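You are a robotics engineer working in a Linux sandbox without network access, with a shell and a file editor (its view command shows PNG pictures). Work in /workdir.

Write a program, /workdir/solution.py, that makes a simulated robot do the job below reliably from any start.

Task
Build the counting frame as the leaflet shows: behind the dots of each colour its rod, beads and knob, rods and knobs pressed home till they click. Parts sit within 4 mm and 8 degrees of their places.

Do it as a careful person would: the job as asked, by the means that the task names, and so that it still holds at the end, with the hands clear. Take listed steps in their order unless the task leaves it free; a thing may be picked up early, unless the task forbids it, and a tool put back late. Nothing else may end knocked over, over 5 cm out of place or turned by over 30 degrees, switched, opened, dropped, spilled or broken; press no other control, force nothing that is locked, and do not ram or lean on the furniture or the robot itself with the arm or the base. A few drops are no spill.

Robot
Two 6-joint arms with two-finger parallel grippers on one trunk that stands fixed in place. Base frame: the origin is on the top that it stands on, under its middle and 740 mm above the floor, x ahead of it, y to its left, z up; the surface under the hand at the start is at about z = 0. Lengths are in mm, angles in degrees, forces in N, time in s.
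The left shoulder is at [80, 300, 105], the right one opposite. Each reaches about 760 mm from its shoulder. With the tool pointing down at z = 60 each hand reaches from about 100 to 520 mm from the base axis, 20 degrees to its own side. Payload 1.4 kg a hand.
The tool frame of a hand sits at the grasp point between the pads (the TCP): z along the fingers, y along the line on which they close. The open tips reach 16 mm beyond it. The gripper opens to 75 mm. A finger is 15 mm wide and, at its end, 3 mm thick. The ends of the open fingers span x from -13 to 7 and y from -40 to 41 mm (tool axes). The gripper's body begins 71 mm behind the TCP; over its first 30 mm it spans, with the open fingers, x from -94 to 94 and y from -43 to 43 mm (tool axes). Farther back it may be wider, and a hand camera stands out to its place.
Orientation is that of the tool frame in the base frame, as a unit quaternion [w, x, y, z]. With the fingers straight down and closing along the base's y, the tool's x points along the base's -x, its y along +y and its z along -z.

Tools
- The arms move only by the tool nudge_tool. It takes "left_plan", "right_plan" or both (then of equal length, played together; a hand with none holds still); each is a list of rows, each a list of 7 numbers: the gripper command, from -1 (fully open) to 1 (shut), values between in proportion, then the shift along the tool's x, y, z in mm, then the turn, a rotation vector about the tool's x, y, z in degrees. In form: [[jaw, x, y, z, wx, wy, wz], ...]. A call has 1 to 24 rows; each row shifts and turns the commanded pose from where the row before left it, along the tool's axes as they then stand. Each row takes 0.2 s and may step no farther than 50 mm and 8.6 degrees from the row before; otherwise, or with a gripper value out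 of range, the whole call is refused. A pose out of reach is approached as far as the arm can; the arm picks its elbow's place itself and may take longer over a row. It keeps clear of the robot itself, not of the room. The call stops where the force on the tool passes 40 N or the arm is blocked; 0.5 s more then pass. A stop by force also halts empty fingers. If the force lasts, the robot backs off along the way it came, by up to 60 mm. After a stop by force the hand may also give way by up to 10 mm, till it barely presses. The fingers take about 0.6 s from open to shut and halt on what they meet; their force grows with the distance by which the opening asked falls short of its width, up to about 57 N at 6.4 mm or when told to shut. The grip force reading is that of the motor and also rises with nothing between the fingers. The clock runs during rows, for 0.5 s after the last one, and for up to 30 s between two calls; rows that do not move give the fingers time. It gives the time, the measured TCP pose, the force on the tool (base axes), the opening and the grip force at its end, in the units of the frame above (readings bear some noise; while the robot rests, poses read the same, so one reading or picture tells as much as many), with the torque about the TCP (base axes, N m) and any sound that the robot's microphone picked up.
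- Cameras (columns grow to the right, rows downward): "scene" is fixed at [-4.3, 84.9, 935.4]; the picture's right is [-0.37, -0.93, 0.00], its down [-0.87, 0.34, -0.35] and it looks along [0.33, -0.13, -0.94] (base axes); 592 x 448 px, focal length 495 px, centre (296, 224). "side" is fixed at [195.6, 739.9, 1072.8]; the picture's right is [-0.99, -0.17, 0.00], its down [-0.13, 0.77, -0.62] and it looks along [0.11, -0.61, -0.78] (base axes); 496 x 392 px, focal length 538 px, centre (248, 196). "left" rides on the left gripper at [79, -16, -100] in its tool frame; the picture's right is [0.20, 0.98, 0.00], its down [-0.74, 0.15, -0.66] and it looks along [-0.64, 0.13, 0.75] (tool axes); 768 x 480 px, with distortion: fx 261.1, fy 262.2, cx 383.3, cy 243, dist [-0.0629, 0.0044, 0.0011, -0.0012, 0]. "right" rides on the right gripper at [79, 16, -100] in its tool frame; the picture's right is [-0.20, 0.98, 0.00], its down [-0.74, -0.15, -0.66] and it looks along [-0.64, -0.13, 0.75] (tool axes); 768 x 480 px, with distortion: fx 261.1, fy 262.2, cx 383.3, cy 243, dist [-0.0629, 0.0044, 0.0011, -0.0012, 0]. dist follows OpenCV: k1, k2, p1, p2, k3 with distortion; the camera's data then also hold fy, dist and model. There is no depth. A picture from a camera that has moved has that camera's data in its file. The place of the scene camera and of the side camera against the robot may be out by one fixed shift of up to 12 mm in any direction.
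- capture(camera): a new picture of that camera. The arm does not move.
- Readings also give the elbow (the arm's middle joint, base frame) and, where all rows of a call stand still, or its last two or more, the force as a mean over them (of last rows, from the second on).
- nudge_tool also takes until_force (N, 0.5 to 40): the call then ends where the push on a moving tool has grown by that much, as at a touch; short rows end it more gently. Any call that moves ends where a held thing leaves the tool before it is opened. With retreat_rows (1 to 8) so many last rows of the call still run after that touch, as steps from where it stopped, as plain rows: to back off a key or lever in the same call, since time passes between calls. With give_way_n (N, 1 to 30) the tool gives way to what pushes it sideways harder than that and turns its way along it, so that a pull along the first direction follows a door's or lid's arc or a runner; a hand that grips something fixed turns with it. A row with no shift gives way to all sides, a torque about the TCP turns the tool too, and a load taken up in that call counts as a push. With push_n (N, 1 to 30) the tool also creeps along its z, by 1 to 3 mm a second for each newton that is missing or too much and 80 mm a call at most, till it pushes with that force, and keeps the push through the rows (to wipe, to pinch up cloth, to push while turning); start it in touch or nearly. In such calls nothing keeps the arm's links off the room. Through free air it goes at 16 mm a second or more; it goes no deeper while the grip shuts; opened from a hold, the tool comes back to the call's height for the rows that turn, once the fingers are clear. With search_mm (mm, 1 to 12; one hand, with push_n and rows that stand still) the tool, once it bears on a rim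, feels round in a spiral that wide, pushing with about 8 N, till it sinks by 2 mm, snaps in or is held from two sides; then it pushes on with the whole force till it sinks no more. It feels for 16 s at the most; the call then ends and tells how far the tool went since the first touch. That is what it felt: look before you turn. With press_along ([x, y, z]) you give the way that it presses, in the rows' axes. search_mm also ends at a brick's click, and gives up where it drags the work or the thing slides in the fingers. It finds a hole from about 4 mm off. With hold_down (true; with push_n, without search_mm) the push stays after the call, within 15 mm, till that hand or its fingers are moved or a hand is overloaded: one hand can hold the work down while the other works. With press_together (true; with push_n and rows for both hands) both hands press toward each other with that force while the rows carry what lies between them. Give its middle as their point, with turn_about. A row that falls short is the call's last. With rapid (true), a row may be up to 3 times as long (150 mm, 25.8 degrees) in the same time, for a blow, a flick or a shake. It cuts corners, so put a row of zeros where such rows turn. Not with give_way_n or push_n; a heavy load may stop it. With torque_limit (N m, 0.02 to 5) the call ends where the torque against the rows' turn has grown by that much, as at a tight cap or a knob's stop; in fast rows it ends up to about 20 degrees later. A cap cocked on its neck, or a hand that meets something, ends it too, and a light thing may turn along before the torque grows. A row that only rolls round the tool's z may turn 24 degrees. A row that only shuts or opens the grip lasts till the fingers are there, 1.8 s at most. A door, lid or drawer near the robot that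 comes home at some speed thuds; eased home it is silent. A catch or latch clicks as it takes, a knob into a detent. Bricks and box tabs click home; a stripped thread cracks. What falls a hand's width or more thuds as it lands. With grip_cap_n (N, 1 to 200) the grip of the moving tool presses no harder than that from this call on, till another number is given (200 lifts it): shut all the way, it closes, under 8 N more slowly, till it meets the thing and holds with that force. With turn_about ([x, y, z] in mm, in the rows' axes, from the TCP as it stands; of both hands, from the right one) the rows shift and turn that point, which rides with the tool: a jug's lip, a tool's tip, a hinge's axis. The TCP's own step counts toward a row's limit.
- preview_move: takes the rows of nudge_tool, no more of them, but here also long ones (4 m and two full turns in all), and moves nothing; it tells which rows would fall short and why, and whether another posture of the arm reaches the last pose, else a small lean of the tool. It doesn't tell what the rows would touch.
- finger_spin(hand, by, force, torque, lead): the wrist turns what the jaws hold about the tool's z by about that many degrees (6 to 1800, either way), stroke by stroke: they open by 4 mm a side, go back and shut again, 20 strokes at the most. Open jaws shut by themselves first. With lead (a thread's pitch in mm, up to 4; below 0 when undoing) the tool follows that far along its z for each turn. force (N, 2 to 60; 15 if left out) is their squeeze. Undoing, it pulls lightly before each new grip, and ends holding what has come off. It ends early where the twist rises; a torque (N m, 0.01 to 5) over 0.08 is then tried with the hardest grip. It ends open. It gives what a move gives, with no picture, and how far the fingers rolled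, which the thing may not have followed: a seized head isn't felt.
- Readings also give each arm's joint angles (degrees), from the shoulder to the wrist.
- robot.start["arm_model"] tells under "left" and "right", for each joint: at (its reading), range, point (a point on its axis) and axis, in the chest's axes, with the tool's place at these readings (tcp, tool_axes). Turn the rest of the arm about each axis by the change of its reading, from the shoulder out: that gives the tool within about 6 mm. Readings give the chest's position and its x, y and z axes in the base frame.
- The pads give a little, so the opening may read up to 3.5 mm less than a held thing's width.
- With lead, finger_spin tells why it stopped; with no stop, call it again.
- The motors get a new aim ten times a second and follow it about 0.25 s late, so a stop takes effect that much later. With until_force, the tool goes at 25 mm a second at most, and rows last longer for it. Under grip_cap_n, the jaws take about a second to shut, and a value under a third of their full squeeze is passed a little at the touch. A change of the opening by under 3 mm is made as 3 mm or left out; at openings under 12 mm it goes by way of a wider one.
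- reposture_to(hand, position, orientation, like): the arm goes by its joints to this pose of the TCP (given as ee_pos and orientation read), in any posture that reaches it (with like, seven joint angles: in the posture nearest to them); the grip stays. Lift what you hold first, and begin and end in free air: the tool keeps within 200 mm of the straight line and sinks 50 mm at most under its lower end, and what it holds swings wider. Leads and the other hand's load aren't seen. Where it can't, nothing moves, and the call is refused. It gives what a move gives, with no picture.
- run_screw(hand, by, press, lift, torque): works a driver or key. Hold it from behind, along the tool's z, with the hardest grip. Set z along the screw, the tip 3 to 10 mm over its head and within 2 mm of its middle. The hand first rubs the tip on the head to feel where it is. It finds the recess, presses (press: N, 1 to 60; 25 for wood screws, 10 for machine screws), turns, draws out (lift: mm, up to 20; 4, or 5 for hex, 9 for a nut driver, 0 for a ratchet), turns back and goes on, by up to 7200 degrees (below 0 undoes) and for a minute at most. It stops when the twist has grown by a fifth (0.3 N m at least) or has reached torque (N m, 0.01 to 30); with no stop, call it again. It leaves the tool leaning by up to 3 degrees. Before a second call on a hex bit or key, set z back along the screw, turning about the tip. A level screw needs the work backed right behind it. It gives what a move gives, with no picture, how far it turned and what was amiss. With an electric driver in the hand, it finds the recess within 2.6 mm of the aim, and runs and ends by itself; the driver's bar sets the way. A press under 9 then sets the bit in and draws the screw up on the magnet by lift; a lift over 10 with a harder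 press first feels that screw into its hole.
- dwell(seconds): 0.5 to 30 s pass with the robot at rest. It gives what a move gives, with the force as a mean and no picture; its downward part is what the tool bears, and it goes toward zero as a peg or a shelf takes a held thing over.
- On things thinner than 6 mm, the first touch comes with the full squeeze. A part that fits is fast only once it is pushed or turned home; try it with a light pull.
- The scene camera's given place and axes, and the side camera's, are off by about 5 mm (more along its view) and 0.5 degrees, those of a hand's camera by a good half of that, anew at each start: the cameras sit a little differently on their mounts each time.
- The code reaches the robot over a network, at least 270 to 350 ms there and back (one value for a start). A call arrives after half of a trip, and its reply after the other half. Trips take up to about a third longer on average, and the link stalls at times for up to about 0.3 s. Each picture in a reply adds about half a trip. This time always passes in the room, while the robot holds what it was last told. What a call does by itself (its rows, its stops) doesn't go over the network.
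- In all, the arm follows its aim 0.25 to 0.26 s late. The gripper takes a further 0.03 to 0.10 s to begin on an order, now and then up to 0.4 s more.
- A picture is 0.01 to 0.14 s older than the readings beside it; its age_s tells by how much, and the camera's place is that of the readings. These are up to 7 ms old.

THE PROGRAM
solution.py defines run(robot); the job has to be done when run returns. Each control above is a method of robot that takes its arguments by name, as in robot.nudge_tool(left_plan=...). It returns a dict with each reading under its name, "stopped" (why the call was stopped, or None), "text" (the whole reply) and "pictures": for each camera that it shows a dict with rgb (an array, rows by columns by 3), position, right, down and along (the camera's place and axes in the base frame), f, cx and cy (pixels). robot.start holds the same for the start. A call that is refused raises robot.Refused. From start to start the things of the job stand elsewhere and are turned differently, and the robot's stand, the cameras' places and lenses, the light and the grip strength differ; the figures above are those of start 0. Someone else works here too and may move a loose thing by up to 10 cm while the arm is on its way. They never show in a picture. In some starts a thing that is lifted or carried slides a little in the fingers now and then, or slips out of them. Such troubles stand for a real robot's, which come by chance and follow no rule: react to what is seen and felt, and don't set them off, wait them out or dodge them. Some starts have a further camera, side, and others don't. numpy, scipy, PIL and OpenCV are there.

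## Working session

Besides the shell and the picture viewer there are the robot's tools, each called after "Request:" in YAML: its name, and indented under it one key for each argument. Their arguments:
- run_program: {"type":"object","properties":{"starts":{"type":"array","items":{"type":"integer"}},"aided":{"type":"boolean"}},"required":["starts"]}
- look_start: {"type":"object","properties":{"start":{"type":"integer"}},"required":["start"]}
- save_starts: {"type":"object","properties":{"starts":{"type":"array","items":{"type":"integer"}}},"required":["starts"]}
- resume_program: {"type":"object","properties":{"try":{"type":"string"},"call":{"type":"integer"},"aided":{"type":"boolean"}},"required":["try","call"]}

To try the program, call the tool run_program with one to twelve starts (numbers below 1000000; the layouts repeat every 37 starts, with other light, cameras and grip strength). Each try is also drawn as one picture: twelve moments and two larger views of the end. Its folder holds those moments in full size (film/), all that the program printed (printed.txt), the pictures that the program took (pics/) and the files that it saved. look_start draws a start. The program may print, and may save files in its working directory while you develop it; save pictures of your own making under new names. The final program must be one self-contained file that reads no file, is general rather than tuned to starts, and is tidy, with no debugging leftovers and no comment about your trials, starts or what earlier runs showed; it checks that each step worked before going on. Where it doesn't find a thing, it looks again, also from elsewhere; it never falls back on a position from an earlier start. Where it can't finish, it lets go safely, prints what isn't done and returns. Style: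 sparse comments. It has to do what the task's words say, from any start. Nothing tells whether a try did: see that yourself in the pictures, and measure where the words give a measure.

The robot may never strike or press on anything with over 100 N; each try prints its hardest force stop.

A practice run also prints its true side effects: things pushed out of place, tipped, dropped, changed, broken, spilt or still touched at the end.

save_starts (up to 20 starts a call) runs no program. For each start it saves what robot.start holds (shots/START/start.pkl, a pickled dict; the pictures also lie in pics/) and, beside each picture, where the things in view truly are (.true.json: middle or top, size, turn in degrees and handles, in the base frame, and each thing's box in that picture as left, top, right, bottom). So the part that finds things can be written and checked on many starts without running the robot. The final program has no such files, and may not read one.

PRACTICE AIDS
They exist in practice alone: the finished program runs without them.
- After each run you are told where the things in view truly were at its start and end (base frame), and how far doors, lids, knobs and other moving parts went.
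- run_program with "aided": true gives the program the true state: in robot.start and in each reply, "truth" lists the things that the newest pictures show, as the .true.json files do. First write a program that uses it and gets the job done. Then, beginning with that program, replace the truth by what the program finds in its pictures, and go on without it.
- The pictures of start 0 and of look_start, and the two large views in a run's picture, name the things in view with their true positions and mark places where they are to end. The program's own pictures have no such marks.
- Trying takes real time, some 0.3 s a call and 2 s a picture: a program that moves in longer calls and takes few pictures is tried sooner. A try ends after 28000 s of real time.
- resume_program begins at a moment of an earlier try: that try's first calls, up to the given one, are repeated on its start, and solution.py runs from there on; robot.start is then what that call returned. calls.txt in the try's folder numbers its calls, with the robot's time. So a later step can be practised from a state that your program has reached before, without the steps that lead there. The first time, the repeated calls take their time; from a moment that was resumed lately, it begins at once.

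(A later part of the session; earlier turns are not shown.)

```bash
cd /workdir && ls && wc -l p*.py x*.py && cat mk.sh && cat p6_work.py
```

```text
ana.py
bak
cal.pkl
cal1.py
cal2.py
dbg.py
e.py
e1.py
e2.py
ed.py
explib.py
fing.py
kin.py
kin0.py
mk.sh
mont.py
o0.txt
o0_old.txt
o1.txt
o1_old.txt
p1_geom.py
p2_vision.py
p3_arm.py
p4_room.py
p5_job.py
p6_work.py
pics
rect.py
runs
shots
solution.py
start0
t1.py
t10.py
t11.py
t12.py
t13.py
t14.py
t15.py
t16.py
t17.py
t18.py
t19.py
t2.py
t20.py
t21.py
t22.py
t23.py
t24.py
t25.py
t26.py
t27.py
t28.py
t29.py
t3.py
t30.py
t31.py
t32.py
t33.py
t34.py
t35.py
t36.py
t37.py
t38.py
t39.py
t4.py
t40.py
t41.py
t42.py
t43.py
t44.py
t45.py
t46.py
t47.py
t48.py
t49.py
t5.py
t50.py
t51.py
t52.py
t53.py
t54.py
t55.py
t56.py
t57.py
t58.py
t59.py
t6.py
t60.py
t61.py
t7.py
t8.py
t9.py
tr.py
v
vis0.py
xb.py
xd.py
xg.py
xg2.py
xl.py
xs.py
   166 p1_geom.py
   548 p2_vision.py
   266 p3_arm.py
   154 p4_room.py
   285 p5_job.py
   452 p6_work.py
    19 xb.py
    21 xd.py
    51 xg.py
    45 xg2.py
    93 xl.py
    44 xs.py
  2144 total
cd /workdir; cat p1_geom.py xd.py p2_vision.py p3_arm.py p4_room.py p5_job.py p6_work.py "$@" > solution.py; python3 -c "import solution"

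    # ------------------------------------------------------------ looking closely

    def sight_part(self, arm, part, reach):
        """Bring a loose part's place up to date by the hand's camera."""
        view = arm.look()
        fit = sight_racked(view, part) if part.kind == "rod" else sight_loose(view, part, reach, part.tipped is not None)
        LOG(view, 'part %s %.2f %.2f' % (part.name, fit.share, fit.shown), (part, fit))  #DBG
        if fit.share < (0.3 if part.kind == "bead" and reach < 5 else 0.5) or fit.shown < 0.3:
            raise Trouble("the %s is not where it was" % part.name)
        print('  seen', fit.T[:3, 3] - part.place, round(fit.share, 2), round(fit.shown, 2), fit.T[:2, 2] * 57 if part.kind == 'rod' else '')  #DBG
        part.T = fit.T if part.kind == "rod" else pose(fit.T[:3, 3])

    def sight_held(self, arm, view):
        """Bring the held part's place in the hand up to date; it may have slid or swung since it was taken."""
        held, tool = arm.held, arm.tool
        if not arm.gripping:
            raise Trouble("the %s has left the hand" % held.name)
        if held.kind == "rod":
            foot = -inv(arm.taken)[2, 3] * UP
            outline = functools.partial(rod_outline, held.colour, foot=foot, high=-foot[2] - 18)
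            T, G = tool @ arm.taken @ pose(-foot), lattice((16, 1), (16, 0.7))
            guesses = T @ pose(G[:, :1] * UP) @ pose([0, 0, 0], turn(1, G[:, 1]))
            view = view.whole()
            tip, peg = (view.match(lambda eye: outline(eye)[end], guesses, 3) for end in (slice(2, 4), slice(4, None)))
            start = guesses[np.argmax(6 * tip + peg - 0.3 * norm(G, axis=1))]
            fit = view.fit(outline, T, [0.4, 0.6, 2.5, 0.7, 6, 0.01], start, (3, 2, 2), 1)
        else:
            foot, outline = np.zeros(3), functools.partial(held_outline, held, arm.width)
            start = view.best_of(outline, tool @ held.T @ pose(lattice((8, 1), (0, 1), (8, 1))))
            fit = view.fit(outline, tool @ arm.taken, [3, 0.7, 3, 0.01, 0.01, 0.01], start, (4, 3, 2), 0.15)
        if fit.share > 0.3:
            held.T = inv(tool) @ fit.T @ pose(foot)
        LOG(view, 'held %s %.2f %.2f' % (held.name, fit.share, fit.shown), (held, fit), taken=arm.taken)  #DBG

    def sight_board(self, view, reach):
        view = view.without(self.room.built())
        fit = view.search(self.board_outline, self.site, [4, 4, 3, 0.6, 0.6, 1.5], view.swung(self.site, reach, 0.6), 3)
        if fit.found > 30 and fit.share > 0.55:
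            self.set_board(fit.T)
            return True
        print('  board lost', fit.found, fit.seen)  #DBG
        return False

    def sight_entry(self, arm, step, E, reach=2, touching=False):
        """The entry E anew, seen in the same picture as the held part. Its x is the way that the camera looks."""
        view = arm.look()
        if touching:
            LOG(view, 'touch ' + step.name)  #DBG
        else:
            self.sight_held(arm, view)
        if step is arm.source:
            return E
        view = view.without([arm.load])
        seen = self.sight_board(view, reach)
        top = self.site @ pose(entry(step))
        LOGS[-1]['more'].update(site=self.site, top0=top, E=E)  #DBG
        if step.kind != "rod":
            def outline(eye):
                shaft = tube_outline(step.colour, eye, np.zeros(3), ROD_RADIUS, -40, -PEG_LENGTH, [])
                return peg_outline(step.colour, eye) + (shaft if step.kind == "bead" else [])

            start = view.best_of(outline, around(top, 6, 1), 2.5)
            peg = view.fit(outline, top, [1.5, 1.5, 1, 0.3, 0.3, 0.01], start, (3, 2, 2), 0.5)
            print('  peg', peg.T[:3, 3] - top[:3, 3], peg.found, peg.seen)  #DBG
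            if peg.found >= 10 and peg.share > 0.55:
                top, seen = peg.T, True
        LOGS[-1]['more'].update(top=top)  #DBG
        if not seen and not touching:
            raise Trouble("the board is not where it was")
        return pose(top[:3, 3], align(E[:3, 2], self.site[:3, 2]) @ E[:3, :3])

    def is_seated(self, view, step):
        self.sight_board(view, 3)
        eye, part = view.T[:3, 3], step.at(self.site @ step.T)
        before = [p for p in self.room.built() if p.colour != step.colour and norm((p.place - eye)[:2]) < norm((part.place - eye)[:2])]
        LOG(view, 'seat %s %.2f' % (step.name, view.without(before).painted(part)), (part, part))  #DBG
        print('  painted', step.name, round(float(view.without(before).painted(part)), 2))  #DBG
        return view.without(before).painted(part) > 0.8

    def unseated(self, arm, steps):
        """Those of these parts that do not show on their seats, from here or from other sides."""
        middle = apply(self.room.board, np.mean([step.place for step in steps], 0))
        for tries in range(4):
            if tries:
                postures = self.room.lookouts(arm, [middle], (150, 330), 0.3, True)
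                if not len(postures):
                    break
                self.room.travel(arm, postures[0])
            view = arm.look()
            steps = [step for step in steps if not self.is_seated(view, step)]
            if not steps:
                break
        return steps

    # ------------------------------------------------------------ handling

    def approach(self, arm, goal, standoffs, skip):
        """Travel to the first easy one of these standoffs (back, up) from a pose."""
        runs = np.array([[backed(goal, back * s, up * (0.6 + 0.4 * s)) for s in (0.3, 0.65, 1)] for back, up in standoffs])
        burdens = self.room.burden(arm, runs, arm.opening if arm.held is None else arm.width, arm.held, skip)
        if np.isinf(burdens).all():
            raise Trouble("no room to approach")
        self.room.travel(arm, arm.kin.inverse(runs[np.argmin(burdens + 3 * np.arange(len(runs))), -1]))

    def reach_for(self, grasp):
        """Bring the open fingers round a loose part, by sight."""
        arm, part = grasp.arm, grasp.part

        def goal():
            return grasp_of(part, grasp.R, grasp.rise)

        arm.opening = OPENING[part.kind]
        self.approach(arm, goal(), [(65, 30), (45, 25)] if part.kind == "rod" else [(25, 70), (10, 50)], [part])
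        self.sight_part(arm, part, 16)
        arm.glide(backed(goal(), 28, 8) if part.kind == "rod" else backed(goal(), 4, 28), 10)
        self.sight_part(arm, part, 4)
        if self.room.clearance(arm, arm.kin.inverse(goal()[None]), arm.opening, None, [part], True)[0] < -3:
            raise Trouble("no room for the fingers at the %s" % part.name)
        arm.glide(goal(), free=False)
        for last in (False, False, False, False, True):
            if part.kind != "rod":
                self.sight_part(arm, part, 2)
            miss = apply(inv(arm.tool), goal()[:3, 3])
            print('  miss', miss)  #DBG
            if norm(miss / LEEWAY[part.kind]) < (2 if last else 1):
                return
            if last or norm(miss) > 12:
                arm.glide(shifted(arm.tool, 25 * UP))
                raise Trouble("something keeps the fingers from the %s" % part.name)
            arm.inch(np.zeros(3), [goal()[:3, 3]], True)

    def shut(self, arm, part):
        """Shut the fingers. On a bead they begin anew and at its very skin each time, lest the grip overshoot."""
        if part.kind != "bead":
            return arm.grip(0, 8, grip_cap_n=200)
        for tries, cap in enumerate(SQUEEZES):
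            if tries:
                arm.grip(OPENING["bead"], 1)
            arm.grip(2 * BEAD_RADIUS - 0.7, 2, grip_cap_n=SQUEEZES[0])
            arm.grip(0, grip_cap_n=cap)
            say(arm, '  cap %.1f' % cap)  #DBG
            if arm.width < 2 * BEAD_RADIUS - (3.7 if tries < 3 else 2.7):
                return

    def pick(self, grasp):
        arm, part = grasp.arm, grasp.part
        self.use(arm)
        self.failed.append(grasp)
        self.reach_for(grasp)
        before = inv(arm.tool) @ part.T
        axis = unit(before[:3, 2] * [1, 0, 1])
        origin = apply(before, grip_height(part) * UP) * [1, 0, 1] - grip_height(part) * axis
        self.shut(arm, part)
        say(arm, 'shut %s' % before[:3, 3])  #DBG
        arm.held = part.at(pose(origin, np.c_[np.cross([0, 1, 0], axis), [0, 1, 0], axis]))
        arm.taken, arm.source = arm.held.T, arm.load
        if not arm.gripping:
            self.let_go(arm)
            raise Trouble("the fingers missed the %s" % part.name)
        self.room.loose.remove(part)
        arm.glide(shifted(arm.tool, 32 * part.T[:3, 2]), 5)
        self.sight_held(arm, arm.look())
        self.failed.pop()
        print('  held', arm.held.place - origin, angle(axis, arm.held.T[:3, 2]))  #DBG

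    def let_go(self, arm):
        kind, arm.held = arm.held.kind, None
        arm.grip(RELEASE[kind])

    def set_down(self, arm, spots):
        """Stand the held part on the easiest of these spots; one that sits high in the hand is let go just over it."""
        for fall in (0, 6, 12, 20):
            poses = np.array([pose(spot.place + fall * UP, turn(2, YAWS)) for spot in spots]).reshape(-1, 4, 4) @ inv(arm.held.T)
            burdens = self.room.burden(arm, np.stack([backed(poses, 10, 50), poses], 1), RELEASE[arm.held.kind], arm.held)
            if np.isfinite(burdens).any():
                goal = poses[burdens.argmin()]
                self.approach(arm, goal, [(10, 50)], [])
                arm.glide(shifted(goal, -UP), 4, False)
                self.let_go(arm)
                self.room.loose.append(spots[burdens.argmin() // len(YAWS)])
                return arm.glide(backed(goal, 10, 50))
        raise Trouble("no free spot for the %s" % arm.held.name)

    def stand_up(self, bead):
        """Take a bead that has tipped over across its bore, and let it go turned as far upright as may be."""
        bead.T = shifted(bead.T, (BEAD_RADIUS - bead.below) * UP)
        bores = bead.tipped @ attitude(YAWS, TILTS[:, None])
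        tips = np.degrees(np.arccos(abs(bores @ attitude(0, TILTS)[:, 2].T).clip(0, 1)))
        spots = [spot.at(shifted(spot.T, (BEAD_RADIUS - bead.below) * UP)) for spot in self.room.spots(bead)]
        options = []
        for arm in self.arms:
            taking = (self.pick_burdens(arm, bead) + (15 * bores[..., 1]) ** 2)[..., None] + (tips / 6) ** 2
            for spot in spots + [bead]:
                total = taking + self.pick_burdens(arm, spot).min(1) + 25 * (spot is bead)
                i, j, k = np.unravel_index(total.argmin(), total.shape)
                options.append((Grasp(total[i, j, k], arm, bead, attitude(YAWS[j], TILTS[i]), 0.0, spot), TILTS[k], tips[i, j, k]))
        grasp, tilt, left = min(options, key=lambda option: option[0].burden)
        print('== UP', bead.name, grasp.arm.side, 'burden %.0f' % grasp.burden, bead.place, 'tip %.0f' % angle(bead.tipped, UP), 'left %.0f' % left, 'tilts', angle(grasp.R[:, 2], -UP), tilt, grasp.via.place, CALLS[-1][0])  #DBG
        if np.isinf(grasp.burden):
            raise Trouble("the %s lies on its side out of reach" % bead.name)
        self.pick(grasp)
        grasp.arm.held.T = pose(grasp.arm.held.place, attitude(0, tilt).T)
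        self.set_down(grasp.arm, [grasp.via])
        self.survey()

    def put_back(self, arm):
        """Stand the held rod in its hole in the rack again."""
        rod, depth = arm.source, RACK_TOP - RACK_FLOOR
        mouth = pose(apply(rod.T, depth * UP), turn(2, heading(rod.T[:3, 0])))
        leans = LEAN["rod"] * np.array([1, 0.6, 0.3, 0])
        poses = arm.carrying(mouth @ pose([0, 0, 0], turn(1, leans)))
        burdens = self.room.burden(arm, np.stack([shifted(poses, 11 * UP), poses], 1), arm.width, arm.held)
        best = np.argmin(burdens - 8 * leans)
        print('  back burden', burdens, best)  #DBG
        self.approach(arm, poses[best], [(0, 24), (0, 16), (0, 11)], [])
        arm.clicked = False
        arm.glide(arm.carrying(self.slide_in(arm, rod, mouth, leans[best]) @ pose((3 - depth) * UP)), 2, False)
        print('  back', apply(inv(mouth), arm.load.tip))  #DBG
        self.let_go(arm)
        self.room.loose.append(rod)
        arm.glide(backed(arm.tool, 45, 25))

    def hover(self, arm, step, E, offset, lean=0.0):
        """Bring the held part to this offset from its entry E, which is sighted anew and returned."""
        for rise in (6, 0, 0, 0):
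            arm.glide(arm.carrying(E @ pose(offset + rise * UP, turn(1, lean))))
            E = self.sight_entry(arm, step, E)
            miss = apply(inv(E), arm.load.tip) - offset - rise * UP
            print('  hover', miss)  #DBG
            if not rise and norm(miss * [1, 1, 0.5]) < 2.2:
                break
        if norm(miss) > 6:
            raise Trouble("the %s cannot be held still over its place" % step.name)
        return E

    def thread(self, arm, step, E, depth):
        E = self.hover(arm, step, E, 6 * UP)
        for heights in ((4, -9), (-12,)):
            arm.inch(arm.held.tip, apply(E, np.outer(heights, UP)))
            miss = apply(inv(self.sight_entry(arm, step, E, 3)), arm.load.tip)
            print('  thread', miss)  #DBG
            aside = norm(miss[:2]) > (9 if miss[2] < -7.5 else 5.5)
            if miss[2] < -5 or aside:
                break
        if miss[2] > -5 or aside:
            raise Trouble("the %s does not go on its rod" % step.name)
        with contextlib.suppress(Trouble):
            arm.glide(arm.carrying(E @ pose(-depth * UP)), 3, False)
        say(arm, '  down %s' % (apply(inv(E), arm.load.tip) + depth * UP))  #DBG
        LOG(arm.look(), 'down')  #DBG

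    def caught(self, arm, E, level):
        """Whether the held part has sunk into its opening. A rod that has may have swung in the fingers."""
        held, miss = arm.held, apply(inv(E), arm.load.tip)
        if held.kind == "knob":
            return arm.clicked or miss[2] < level - 6 and norm(miss[:2]) < 7
        swung = pose([0, 0, 0], turn(1, np.degrees((miss[0] - np.clip(miss[0], -3.5, 3.5)) / norm(held.tip)))) @ held.T
        if arm.clicked or (inv(E) @ arm.tool @ swung)[2, 3] < level - 5 and abs(miss[1]) < 5:
            held.T = swung
            return True
        return False

    def slide_in(self, arm, step, E, lean):
        """Touch down leaning, short of the opening, slide on till the edge drops in, and straighten up.

        Returns the entry as the part has found it."""
        def missed(reach):
            entry_now = self.sight_entry(arm, step, E, reach, True)
            return entry_now, apply(inv(entry_now), arm.load.tip)

        bias, give = np.zeros(3), arm.give()
        for sweep in SWEEP * (1 if step.kind == "rod" else 0.5):
            start = bias + sweep + [-3.5, 0, 0]
            E = self.hover(arm, step, E, start + 6 * UP, lean)
            arm.inch(arm.held.tip, apply(E, [start + 3 * UP, start - 2.5 * UP]))
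            if apply(inv(E), arm.load.tip)[2] > 0.5:
                print('  high', apply(inv(E), arm.load.tip)[2], give)  #DBG
                arm.inch(arm.held.tip, apply(E, [start - (1 + 1.5 * give) * UP]))
            E, miss = missed(2)
            # One picture tells least along the line of sight; the height of a touch makes up for that.
            sight = E[:3, :3].T @ (arm.load.tip - apply(arm.tool, arm.lens()[:3, 3]))
            if miss[2] > bias[2]:
                bias = sight * miss[2] / sight[2]
            miss -= bias + sweep
            print('  touch', miss, 'level', bias[2], 'F', arm.reply[arm.side + '_force'])  #DBG
            if miss[0] < 3 and abs(miss[1]) < 3.2:
                stops = np.array([[0, 0, -0.5], [0, 0, -0.7], [0, 0, -1.2]]) * give
                stops[1:, :2] = [[max(miss[0], -1), 0], [7, 0]] - miss[:2]
                arm.inch(arm.held.tip, arm.load.tip + stops @ E[:3, :3].T)
                print('  slid', missed(2)[1] - bias, 'F', arm.reply[arm.side + '_force'])  #DBG
                arm.glide(arm.carrying(pose(arm.load.tip + E[:3, 0] - (4 + 1.5 * give) * UP, E[:3, :3])), 2, False)
                E, miss = missed(3)
                print('  END', step.kind, miss, 'F', arm.reply[arm.side + '_force'], end=' ')  #DBG
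                if self.caught(arm, E, np.clip(bias[2], 0, 2.5)):
                    print('IN')  #DBG
                    return pose(arm.load.tip, E[:3, :3]) @ pose((max(bias[2], 0) - miss[2]) * UP)
                print('--')  #DBG
                bias = sight * miss[2] / sight[2]
                miss -= bias
            bias *= min(1, 6 / max(norm(bias), 1))
            arm.glide(shifted(arm.tool, (7 - miss[2]) * UP), 3)
        raise Trouble("the %s does not find its way in" % step.name)

    def press(self, arm, seat):
        """Raise the push step by step, swaying a little against jamming, till the part clicks."""
        def aims(swings):
            return arm.as_read(arm.kin.inverse(arm.carrying(seat @ pose([0, 0, 0], rotation(swings)))))

        arm.glide(arm.carrying(seat), 2, False)
        push = arm.lead_for(arm.joints, -seat[:3, 2], arm.held.tip)
        for force, sway in ((8, 0), (14, 0), (20, 0), (20, 1.2), (26, 1), (26, 2), (33, 1), (33, 2)):
            if not arm.clicked:
                s = np.linspace(0, 1, 24 if sway else 8)[:, None]
                path = aims(sway * np.sin(np.pi * s) * np.c_[np.cos(15 * s), np.sin(15 * s), 0 * s]) + force * push
                with contextlib.suppress(Trouble):
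                    arm.send(path + (arm.aim - path[0]) * (1 - ramp(s, -0.1, 0.6)))
                say(arm, '  press %d %.1f' % (force, sway))  #DBG
        arm.send(np.linspace(arm.aim, aims(np.zeros(3)), 8))

    def press_home(self, arm, step, E, depth):
        for extra in (0, 4, 8):
            with contextlib.suppress(Trouble):
                self.press(arm, E @ pose(-(depth + extra) * UP))
            if arm.clicked:
                print('  home', apply(inv(E), arm.load.tip) + depth * UP)  #DBG
                return
            miss = apply(inv(self.sight_entry(arm, step, E, 3, True)), arm.load.tip)
            if not arm.gripping or miss[2] > -4 or norm(miss[:2]) > 9:
                raise Trouble("the %s is not in its place" % step.name)
        raise Trouble("the %s does not click" % step.name)

    def fit(self, arm, step):
        burden, yaw, depth = self.placing(arm, arm.held, step)
        if np.isinf(burden):
            raise Trouble("no room to fit the %s" % step.name)
        column = [part for part in self.room.fitted if part.colour == step.colour]
        E = pose(apply(self.room.board, entry(step)), turn(2, yaw))
        self.approach(arm, arm.carrying(E @ pose([0, 0, 0], turn(1, LEAN[step.kind]))),
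                      [(55, 30), (30, 26), (0, 24), (0, 16), (0, 11)], column)
        E, arm.clicked = self.sight_entry(arm, step, E, 5), False
        print('  fit burden %.0f yaw %.0f' % (burden, yaw), arm.joints)  #DBG
        try:
            if step.kind == "bead":
                self.thread(arm, step, E, depth)
            else:
                self.press_home(arm, step, self.slide_in(arm, step, E, LEAN[step.kind]), depth)
        except Trouble:
            if arm.gripping and not arm.clicked:
                arm.glide(shifted(arm.tool, max(E[2, 3] + 14 - arm.load.tip[2], 1) * UP), 3)
            if not arm.clicked and (arm.gripping or step.kind != "bead"):
                raise
        self.let_go(arm)
        if step.kind == "bead":
            arm.glide(shifted(arm.tool, np.clip(E[2, 3] + 25 - arm.tool[2, 3], 1, 30) * UP), 8)
        self.room.fitted.append(step)
        if step.kind == "bead" and self.unseated(arm, [step]):
            self.room.fitted.pop()
            raise Trouble("the %s is not on its rod" % step.name)

    # ------------------------------------------------------------ the whole job

    def do(self, step):
        for _ in range(6):
            if step in self.room.fitted:
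                return
            for arm in self.arms:
                if arm.held:
                    return self.fit(arm, step)
            parts = [part for part in self.room.loose if part.name == step.name]
            if parts and all(part.tipped is not None for part in parts):
                self.stand_up(parts[0])
                continue
            grasp = self.choose(step)
            print('==', step.name, grasp.arm.side, 'burden %.0f tilt %.0f' % (grasp.burden, angle(grasp.R[:, 2], -UP)), 'via %s %s' % (grasp.via.place, grasp.rise) if grasp.via else '', CALLS[-1][0], grasp.part.place)  #DBG
            self.pick(grasp)
            if grasp.via:
                self.set_down(grasp.arm, [grasp.via])
        raise Trouble("the %s cannot be brought to the board" % step.name)

    def empty_hands(self, step=None):
        """Put down what the hands hold, but for a rod that can still be fitted in this step."""
        for arm in self.arms:
            if not arm.held:
                if arm.opening == 0:
                    arm.grip(min(arm.width + 12, 75))
            elif not arm.gripping:
                self.let_go(arm)
            elif arm.held.kind != "rod":
                self.set_down(arm, self.room.spots(arm.held))
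            elif not step or np.isinf(self.placing(arm, arm.held, step)[0]):
                self.put_back(arm)

    def recover(self, step):
        """Put down what may sit badly in the hand, and find everything anew."""
        self.empty_hands(step)
        self.find_board()
        if not any(arm.held for arm in self.arms):
            arm = self.arms[int(self.room.board[1, 3] < 0)]
            lost = len(self.room.loose) + len(self.room.fitted) < len(self.steps)
            if lost and step.kind == "bead" and step not in self.room.fitted and not self.unseated(arm, [step]):
                self.room.fitted.append(step)
            self.survey()

    def insist(self, action, remedy):
        """Do something; after a trouble, apply the remedy and try again."""
        for tries in range(TRIES):
            try:
                if tries:
                    remedy()
                return action()
            except Trouble as trouble:
                print("TROUBLE", trouble, CALLS[-1][0], len(LOGS))  #DBG
                if tries == TRIES - 1:
                    raise
                print("Trying again:", trouble)

    def find_site(self):
        self.room.right = spot_wall(self.find_board(), self.room.board)
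        self.calibrate(False)

    def build(self):
        self.insist(self.fold_arms, lambda: None)
        self.insist(self.find_site, lambda: None)
        self.insist(self.survey, self.find_board)
        self.insist(lambda: self.calibrate(True), self.find_board)
        for step in self.steps:
            self.insist(lambda: self.do(step), lambda: self.recover(step))

    def finish(self):
        """Leave the hands empty and clear, and tell what isn't done."""
        for _ in range(2):
            with contextlib.suppress(Trouble):
                self.empty_hands()
        for arm in self.arms:
            with contextlib.suppress(Trouble):
                self.park(arm)
        missing = [step.name for step in self.steps if step not in self.room.fitted]
        print("Not done: " + ", ".join(missing) if missing else "The counting frame is built.")


def run(robot):
    job = Job(robot)
    try:
        job.build()
    except Trouble as trouble:
        print("Giving up:", trouble)
    except Exception:  #DBG
        import traceback; show(traceback.format_exc()[-900:])  #DBG
    pickle.dump(LOGS, open('log.pkl', 'wb'))  #DBG
    pickle.dump(CALLS, open('calls.pkl', 'wb'))  #DBG
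    job.finish()
```

```bash
cd /workdir && cat p3_arm.py && cat xg2.py && cat xd.py
```

```text
# ---------------------------------------------------------------- the arms

class Trouble(Exception):
    """A step did not work."""


class Arm:
    """One arm. Its methods take true poses and joints; the error model turns them into the motors' own."""
    PARK = np.array([0.0, -28, 74, 60, 0, 0])
    # Degrees by which friction holds each joint back: unloaded, and more for each N m.
    FRICTION = np.array([[0.23, 0.12, 0.1, 0.26, 0.33, 0.4], [0, 0.08, 0.08, 0.27, 1.0, 0]])
    STIFFNESS = np.array([80.0, 80, 80, 10, 10, 10])
    BACKLASH = np.array([0.12, 0, 0, 0, 0, 0])
    # Joint offsets (degrees), sag (degrees per N m), and the camera's turn about and shift against the TCP.
    USUAL = np.r_[np.zeros(6), 0, 0.1, 0.3, 0.4, 0.65, 0, np.zeros(6)]
    DOUBT = np.r_[[3.0] * 6, 1e-3, 0.08, 0.15, 0.3, 0.4, 1e-3, [0.35] * 3, [0.6] * 3]

    def __init__(self, robot, side):
        start = robot.start
        self.robot, self.side = robot, side
        self.kin = Kinematics(start["arm_model"][side], np.array(start["chest position"], float))
        self.errors, self.stickiness = self.USUAL.copy(), np.ones(6)
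        self.opening, self.clicked = 75.0, False
        # The held part as it lies in the hand, its pose there when it was taken, and the part where it stood.
        self.held, self.taken, self.source = None, None, None
        self.read, self.play = 0.0, np.zeros(6)
        self.take_readings(start)
        self.aim = self.read.copy()
        self.mount = inv(self.kin.forward(self.read)) @ View(start["pictures"][side]).T

    def take_readings(self, reply):
        quaternion = np.roll(reply[self.side + "_orientation"], -1)
        read = self.kin.inverse(pose(reply[self.side + "_ee_pos"], Rotation.from_quat(quaternion).as_matrix()))
        if np.isnan(read).any():
            read = np.delete(reply[self.side + "_joint angles"], 2) - [0, 0, 0, 0, 90, 0]
        self.read, self.play = read, np.clip(self.play + self.read - read, -self.BACKLASH, self.BACKLASH)
        self.width, self.reply = reply[self.side + "_grip_width"], reply
        self.listen(reply)
        CALLS.append((reply['time_s'], self.side, self.opening, self.width, reply[self.side + '_grasp_force'], reply[self.side + '_force'], reply[self.side + '_ee_pos'], extra(reply), read, reply[self.side + '_moment'], getattr(self, 'sent', None)))  #DBG
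        if extra(reply) and 'pictures' in reply and reply is not self.robot.start: print('   !!', reply['time_s'], extra(reply))  #DBG

    def listen(self, reply):
        self.clicked |= any("heard" in line and "snap" in line for line in reply.get("text", "").splitlines())

    def bend(self, q, errors=None):
        errors = self.errors if errors is None else errors
        return errors[:6] + errors[6:12] * self.kin.loads(q)

    def lens(self, errors=None):
        """The camera in the tool's frame."""
        errors = self.errors if errors is None else errors
        return pose(errors[15:], rotation(errors[12:15])) @ self.mount

    @property
    def joints(self):
        return self.read + self.play + self.bend(self.read)

    @property
    def tool(self):
        return self.kin.forward(self.joints)

    @property
    def load(self):
        """The held part, in the base frame."""
        return self.held.at(self.tool @ self.held.T)

    @property
    def gripping(self):
        return self.opening == 0 and 0.65 < self.width / (2 * self.held.radius) < 1.15

    def carrying(self, T):
        """The tool pose that puts the held part's lower end at this pose."""
        return T @ pose(self.held.below * UP) @ inv(self.held.T)

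    def friction(self, q):
        return self.stickiness * (self.FRICTION[0] + self.FRICTION[1] * abs(self.kin.loads(q)))

    def as_read(self, q):
        return q - self.bend(q - self.bend(q))

    def room(self, q):
        return self.kin.room(q - self.errors[:6])

    def link_balls(self, q):
        """Middles and radii of the balls that cover the arm above its hand."""
        _, P, wrist = self.kin.chain(q)
        shoulder, elbow, pitch, centre = np.moveaxis(P[..., None, :], -3, 0)
        s = np.linspace(0.1, 1, 7)[:, None]
        middles = [shoulder + s * (elbow - shoulder), elbow + s * (pitch - elbow),
                   centre + np.array([[0], [35], [68]]) * wrist[..., None, :, 0]]
        return np.concatenate(middles, -2), np.array([40.0] * 6 + [55, 58] + [48] * 6 + [40] * 3)

    def balls(self, q):
        hand = np.vstack([string([-45, 0, -80], [-45, 0, -170], 70, 50), [[0, 0, -20, 55], [95, 0, -112, 45]]])
        return np.vstack([np.column_stack(self.link_balls(q)), moved(self.kin.forward(q), hand), self.column()])

    def column(self):
        return string(self.kin.foot, self.kin.foot + 105 * UP, 55, 50)

    def column_gaps(self, read, hand):
        """The robot keeps a hand off its own column by its readings, and with a wide margin."""
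        column = inv(self.kin.forward(read)) @ np.c_[self.column()[:, :3], np.ones(len(self.column()))].T
        gaps = cdist(column[:, :3].transpose(0, 2, 1).reshape(-1, 3), hand[:, :3]).reshape(len(read), -1, len(hand))
        return gaps.min(1) - np.where(hand[:, 0] < 20, 73, 52)

    def hand(self, opening):
        return hand_balls(round(opening), tuple(self.mount[:3, 3]))

    def send(self, aims, **options):
        """Play these joint aims, one a row."""
        if not (self.kin.room(aims) > -9).all():
            raise Trouble("the %s arm cannot reach there" % self.side)
        jaw = float(np.clip(1 - self.opening / 37.5, -1, 1))
        aims = np.vstack([np.linspace(self.aim, aims[0], 2 + int(abs(aims[0] - self.aim).max() / 3))[1:-1], aims])
        for i in range(0, len(aims), 24):
            T = self.kin.forward(np.vstack([self.aim, aims[i:i + 24]]))
            steps = inv(T[:-1]) @ T[1:]
            rows = np.c_[np.full(len(steps), jaw), steps[:, :3, 3], rotvec(steps[:, :3, :3])]
            self.sent = aims[i:i + 24][-1].copy()  #DBG
            try:
                self.take_readings(self.robot.nudge_tool(**{self.side + "_plan": rows.tolist()}, **options))
            except self.robot.Refused as refusal:
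                self.reset_aim()
                raise Trouble("a move was refused: %s" % refusal)
            self.aim = aims[i:i + 24][-1].copy()
            if self.reply["stopped"]:
                self.aim = self.read.copy()
                raise Trouble("the %s arm was stopped: %s" % (self.side, self.reply["stopped"]))
            if "out of reach" in self.reply["text"]:
                self.reset_aim()
                raise Trouble("the %s arm fell short" % self.side)

    def reset_aim(self):
        self.aim = self.read.copy()
        with contextlib.suppress(self.robot.Refused):
            self.take_readings(self.robot.reposture_to(
                hand=self.side, position=list(self.reply[self.side + "_ee_pos"]),
                orientation=list(self.reply[self.side + "_orientation"]),
                like=list(self.reply[self.side + "_joint angles"])))

    def rows_along(self, path, speed):
        """Joints row by row, eased at both ends."""
        path = np.vstack([self.joints, path])
        if np.isnan(path).any():
            raise Trouble("the %s arm cannot reach there" % self.side)
        T = self.kin.forward(path)
        turned = norm(rotvec(T[:-1, :3, :3].transpose(0, 2, 1) @ T[1:, :3, :3]), axis=1)
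        lengths = np.max([norm(np.diff(T[:, :3, 3], axis=0), axis=1), 5.5 * turned,
                          5.5 * abs(np.diff(path, axis=0)).max(1)], 0)
        way = np.r_[0, np.cumsum(lengths + 1e-6)]
        steps = [min(1.5, speed)]
        while 2 * sum(steps) < way[-1]:
            steps.append(min(steps[-1] * 1.5 + 1, speed))
        marks = np.cumsum(steps + steps[::-1]) * way[-1] / (2 * sum(steps))
        return np.stack([np.interp(marks, way, joint) for joint in path.T], 1)

    def led(self, rows):
        """Aims for these rows, each joint led by as much as friction and backlash hold it back, and its last way."""
        rows, rest, aims = self.as_read(rows), self.read + self.play, []
        lags = self.friction(rows) + self.BACKLASH
        lead, way = np.clip(self.aim - rest, -lags[0], lags[0]), np.zeros(6)
        for q, following, lag in zip(rows, np.vstack([rows[1:], rows[-1]]), lags):
            going = abs(following - rest) > 0.06
            way = np.where(going, np.sign(following - rest), way)
            lead = np.where(going, way * lag, lead)
            rest = np.where(going, q, rest)
            aims.append(rest + lead)
        return np.array(aims), way

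    def follow(self, path, speed=30, free=True):
        """Go along a joint path. free: it ends in free air."""
        aims, way = self.led(self.rows_along(path, speed))
        self.send(aims)
        if free:
            self.reckon(way)

    def reckon(self, way):
        """In free air a joint trails its aim by its friction alone, which corrects the reckoning of both."""
        friction = self.friction(self.read)
        surplus = (self.aim - self.read - way * friction) * abs(way)
        lag = self.aim - self.read - surplus + 0.3 * np.clip(surplus, -1, 1)
        self.aim = self.read + np.clip(lag, -1.3 * friction - 0.05, 1.3 * friction + 0.05)
        self.stickiness = np.clip(self.stickiness + 0.15 * way * np.clip(surplus, -1, 1), 0.65, 1.5)

    def glide(self, goal, speed=6, free=True):
        """Go the straight way to a pose."""
        here = self.tool
        shift, spin = goal[:3, 3] - here[:3, 3], rotvec(goal[:3, :3] @ here[:3, :3].T)
        s = np.linspace(0, 1, 2 + int(max(norm(shift) / 8, norm(spin) / 3)))[1:, None]
        self.follow(self.kin.inverse(pose(here[:3, 3] + s * shift, rotation(s * spin) @ here[:3, :3])), speed, free)

    def inch(self, point, stops, free=False):
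        """Take this point of the tool through these places by the three stiff joints alone, which is more exact."""
        q, here, rows = self.joints, apply(self.tool, point), []
        for stop in stops:
            rows += list(np.linspace(here, stop, 2 + int(norm(stop - here) / 1.5))[1:]) + [stop]
            here = stop
        rows, path = np.array(rows), np.tile(q, (len(rows), 1))
        for _ in range(3):
            path[:, :3] += (rows - (self.kin.forward(path) @ np.r_[point, 1])[:, :3]) @ inv(self.kin.jacobian(q, point)[:3])
        aims, way = self.led(path)
        self.send(np.c_[aims[:, :3], np.tile(self.aim[3:], (len(path), 1))])
        if free:
            self.reckon(way * [1, 1, 1, 0, 0, 0])

    def lead_for(self, q, force, point):
        """Degrees by which the aim must lead each joint for the tool to push with this force at this point."""
        return self.kin.jacobian(q, point) @ force * 0.0573 * (57.3 / self.STIFFNESS + self.errors[6:12])

    def give(self):
        """Millimetres by which the aim must sink for each newton of downward push."""
        return self.lead_for(self.joints, UP, np.zeros(3)) @ self.kin.jacobian(self.joints, np.zeros(3))[:, 2]

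    def grip(self, opening, rows=5, **options):
        self.opening = opening
        with contextlib.suppress(Trouble):
            return self.send(np.tile(self.aim, (rows, 1)), **options)
        self.send(np.tile(self.aim, (rows, 1)), **options)

    def look(self):
        reply = self.robot.capture(camera=self.side)
        self.listen(reply)
        if 'heard' in reply.get('text', ''): print('   !! capture', extra(reply))  #DBG
        view = View(reply["pictures"][self.side])
        view.T = self.tool @ self.lens()
        view.note = dict(tool=self.tool, width=self.width, side=self.side, arm=self)  #DBG
        return view.hide([apply(self.tool, P) for P in hand_hulls(self.width)], 3)

    def find_fingers(self, views):
        """Correct the camera's place on the hand by where the open fingers show."""
        view = View(dict(self.robot.start["pictures"][self.side], rgb=np.mean([v.rgb for v in views], 0)))
        view.T = self.mount
        outline = functools.partial(finger_outline, self.width)
        start = view.best_of(outline, pose(lattice((12, 1.2), (12, 1.2), (8, 4))), 3)
        fit = view.fit(outline, np.eye(4), [3, 3, 4, 0.02, 0.02, 0.02], start, (5, 3, 2, 2))
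        if fit.share > 0.4:
            self.mount = inv(fit.X)


def fit_errors(arms, groups):
    """Fit the arms' error models to sightings (arm, joints read, fit), grouped by where the board stood."""
    shots = [(k, *shot) for k, group in enumerate(groups) for shot in group]
    guesses = [on_table(group[0][2].T) for group in groups]
    roots = [np.linalg.cholesky(inv(0.1 * inv(fit.information + 1e-3 * np.eye(6)) + np.diag([0.5] * 3 + [0.015] * 3))).T
             for *_, fit in shots]
    split = 18 * len(arms)

    def unpack(x):
        return ({arm: Arm.USUAL + Arm.DOUBT * e for arm, e in zip(arms, x[:split].reshape(-1, 18))},
                [guess @ flat(*b * [30, 30, 6]) for guess, b in zip(guesses, x[split:].reshape(-1, 3))])

    def misfit(x):
        (errors, boards), out = unpack(x), [x]
        for (k, arm, q, fit), root in zip(shots, roots):
            camera = arm.kin.forward(q + arm.bend(q, errors[arm])) @ arm.lens(errors[arm])
            out.append(root @ twist(inv(camera @ fit.X) @ boards[k]))
        return np.concatenate(out)

    x = least_squares(misfit, np.zeros(split + 3 * len(groups)), max_nfev=4).x
    x = least_squares(misfit, x, loss="cauchy", f_scale=2.5, max_nfev=6).x
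    errors, boards = unpack(x)
    for arm in arms:
        arm.errors = errors[arm]
    return boards[-1]

def run(robot):
    job = Job(robot)
    rng = np.random.default_rng(int(abs(robot.start['left_ee_pos'][0]) * 10))
    data = []
    try:
        job.insist(job.fold_arms, lambda: None)
        job.insist(job.find_site, lambda: None)
        job.insist(job.survey, job.find_board)
    except Trouble as t:
        show(t); return
    beads = [p for p in job.room.loose if p.kind == 'bead']
    plan = []
    for part in beads:
        best = min(((job.pick_burdens(arm, part) + ((TILTS[:, None] - 15) / 6) ** 2, arm) for arm in job.arms), key=lambda o: o[0].min())
        i, j = np.unravel_index(best[0].argmin(), best[0].shape)
        if best[0].min() < 40: plan.append(Grasp(best[0].min(), best[1], part, attitude(YAWS[j], TILTS[i]), 0.0, None))
    first = int(rng.integers(5))
    for g in sorted(plan, key=lambda g: g.arm.side):
        arm, part = g.arm, g.part
        try:
            job.use(arm); job.reach_for(g)
            rec = []
            pol = dict(red='S', yellow='S', green='V', blue='U')[part.colour]
            for k in range(10):
                seq = []
                def grip(*a, **k):
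                    t, n = arm.reply['time_s'], len(CALLS)
                    arm.grip(*a, **k)
                    seq.append((a[0], arm.width, arm.reply[arm.side + '_grasp_force'], arm.reply['time_s'] - t, len(CALLS) - n))
                end = dict(S=37.5, V=38.5, U=39.5)[pol]
                for w in (end + 9, end + 6, end + 3, end): grip(w, 2)
                if k % 5 == 0: grip(arm.opening, 3)
                rec.append(seq)
                arm.grip(57, 1)
                if sum(min(x[1] for x in s) < 35 for s in rec) > 1: break
            data.append((pol + part.name, part.place, arm.side, rec))
            m = min(x[1] for s in rec for x in s)
            if m < 35: show(pol, part.colour[0], np.round(part.place[:2]).astype(int), m, end='; ')
            arm.glide(shifted(arm.tool, 40 * UP))
        except Trouble as t:
            show('T', str(t)[:90], end='; '); arm.grip(57, 1); arm.glide(shifted(arm.tool, 40 * UP))
    pickle.dump(data, open('grips.pkl', 'wb'))
    for arm in job.arms:
        with contextlib.suppress(Trouble): job.park(arm)
import pickle  #DBG
np.set_printoptions(precision=1, suppress=True, linewidth=200)  #DBG
LOGS, CALLS = [], []  #DBG
def LOG(view, tag, what=None, **more):  #DBG
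    LOGS.append(dict(tag=tag, time=CALLS[-1][0], png=cv2.imencode('.png', view.raw[..., ::-1])[1].tobytes(), T=view.T, focal=view.focal, middle=view.middle, dist=view.dist, truth=Spy.truth, held=getattr(view, 'note', None) and view.note['arm'].held and view.note['arm'].held.T, tool=getattr(view, 'note', {}).get('tool'), width=getattr(view, 'note', {}).get('width'), more=more, what=what and (what[0].kind, what[0].colour, what[1].T)))  #DBG
def extra(r):  #DBG
    return [l for l in r.get('text', '').split('\n') if l and not l.startswith(('stops so far', 'head pan', 'left_', 'right_', 'chest', 'time_s', 'left joints', 'right joints'))]  #DBG
def say(a, tag):  #DBG
    r = a.reply  #DBG
    print(tag, 'p', a.tool[:3, 3], 'F', r[a.side + '_force'], 'w', a.width, 'g', r[a.side + '_grasp_force'])  #DBG
OUT = open('debug.txt', 'a') if __name__ not in ('solution', '__main__', 'dbg') else None  #DBG
show = print  #DBG
def print(*a, **k):  #DBG
    show(*a, **k, file=OUT, flush=True)  #DBG
    if OUT and str(a[0]).startswith(('TROUBLE', 'Not done')) and 'purpose' not in str(a): show(*[str(x)[:90] for x in a])  #DBG
class Spy:  #DBG
    truth = None  #DBG
    def __init__(self, robot): self.r = robot  #DBG
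    def __getattr__(self, k): return getattr(self.r, k)  #DBG
    def capture(self, **k):  #DBG
        r = self.r.capture(**k); Spy.truth = r.get('truth'); return r  #DBG
```

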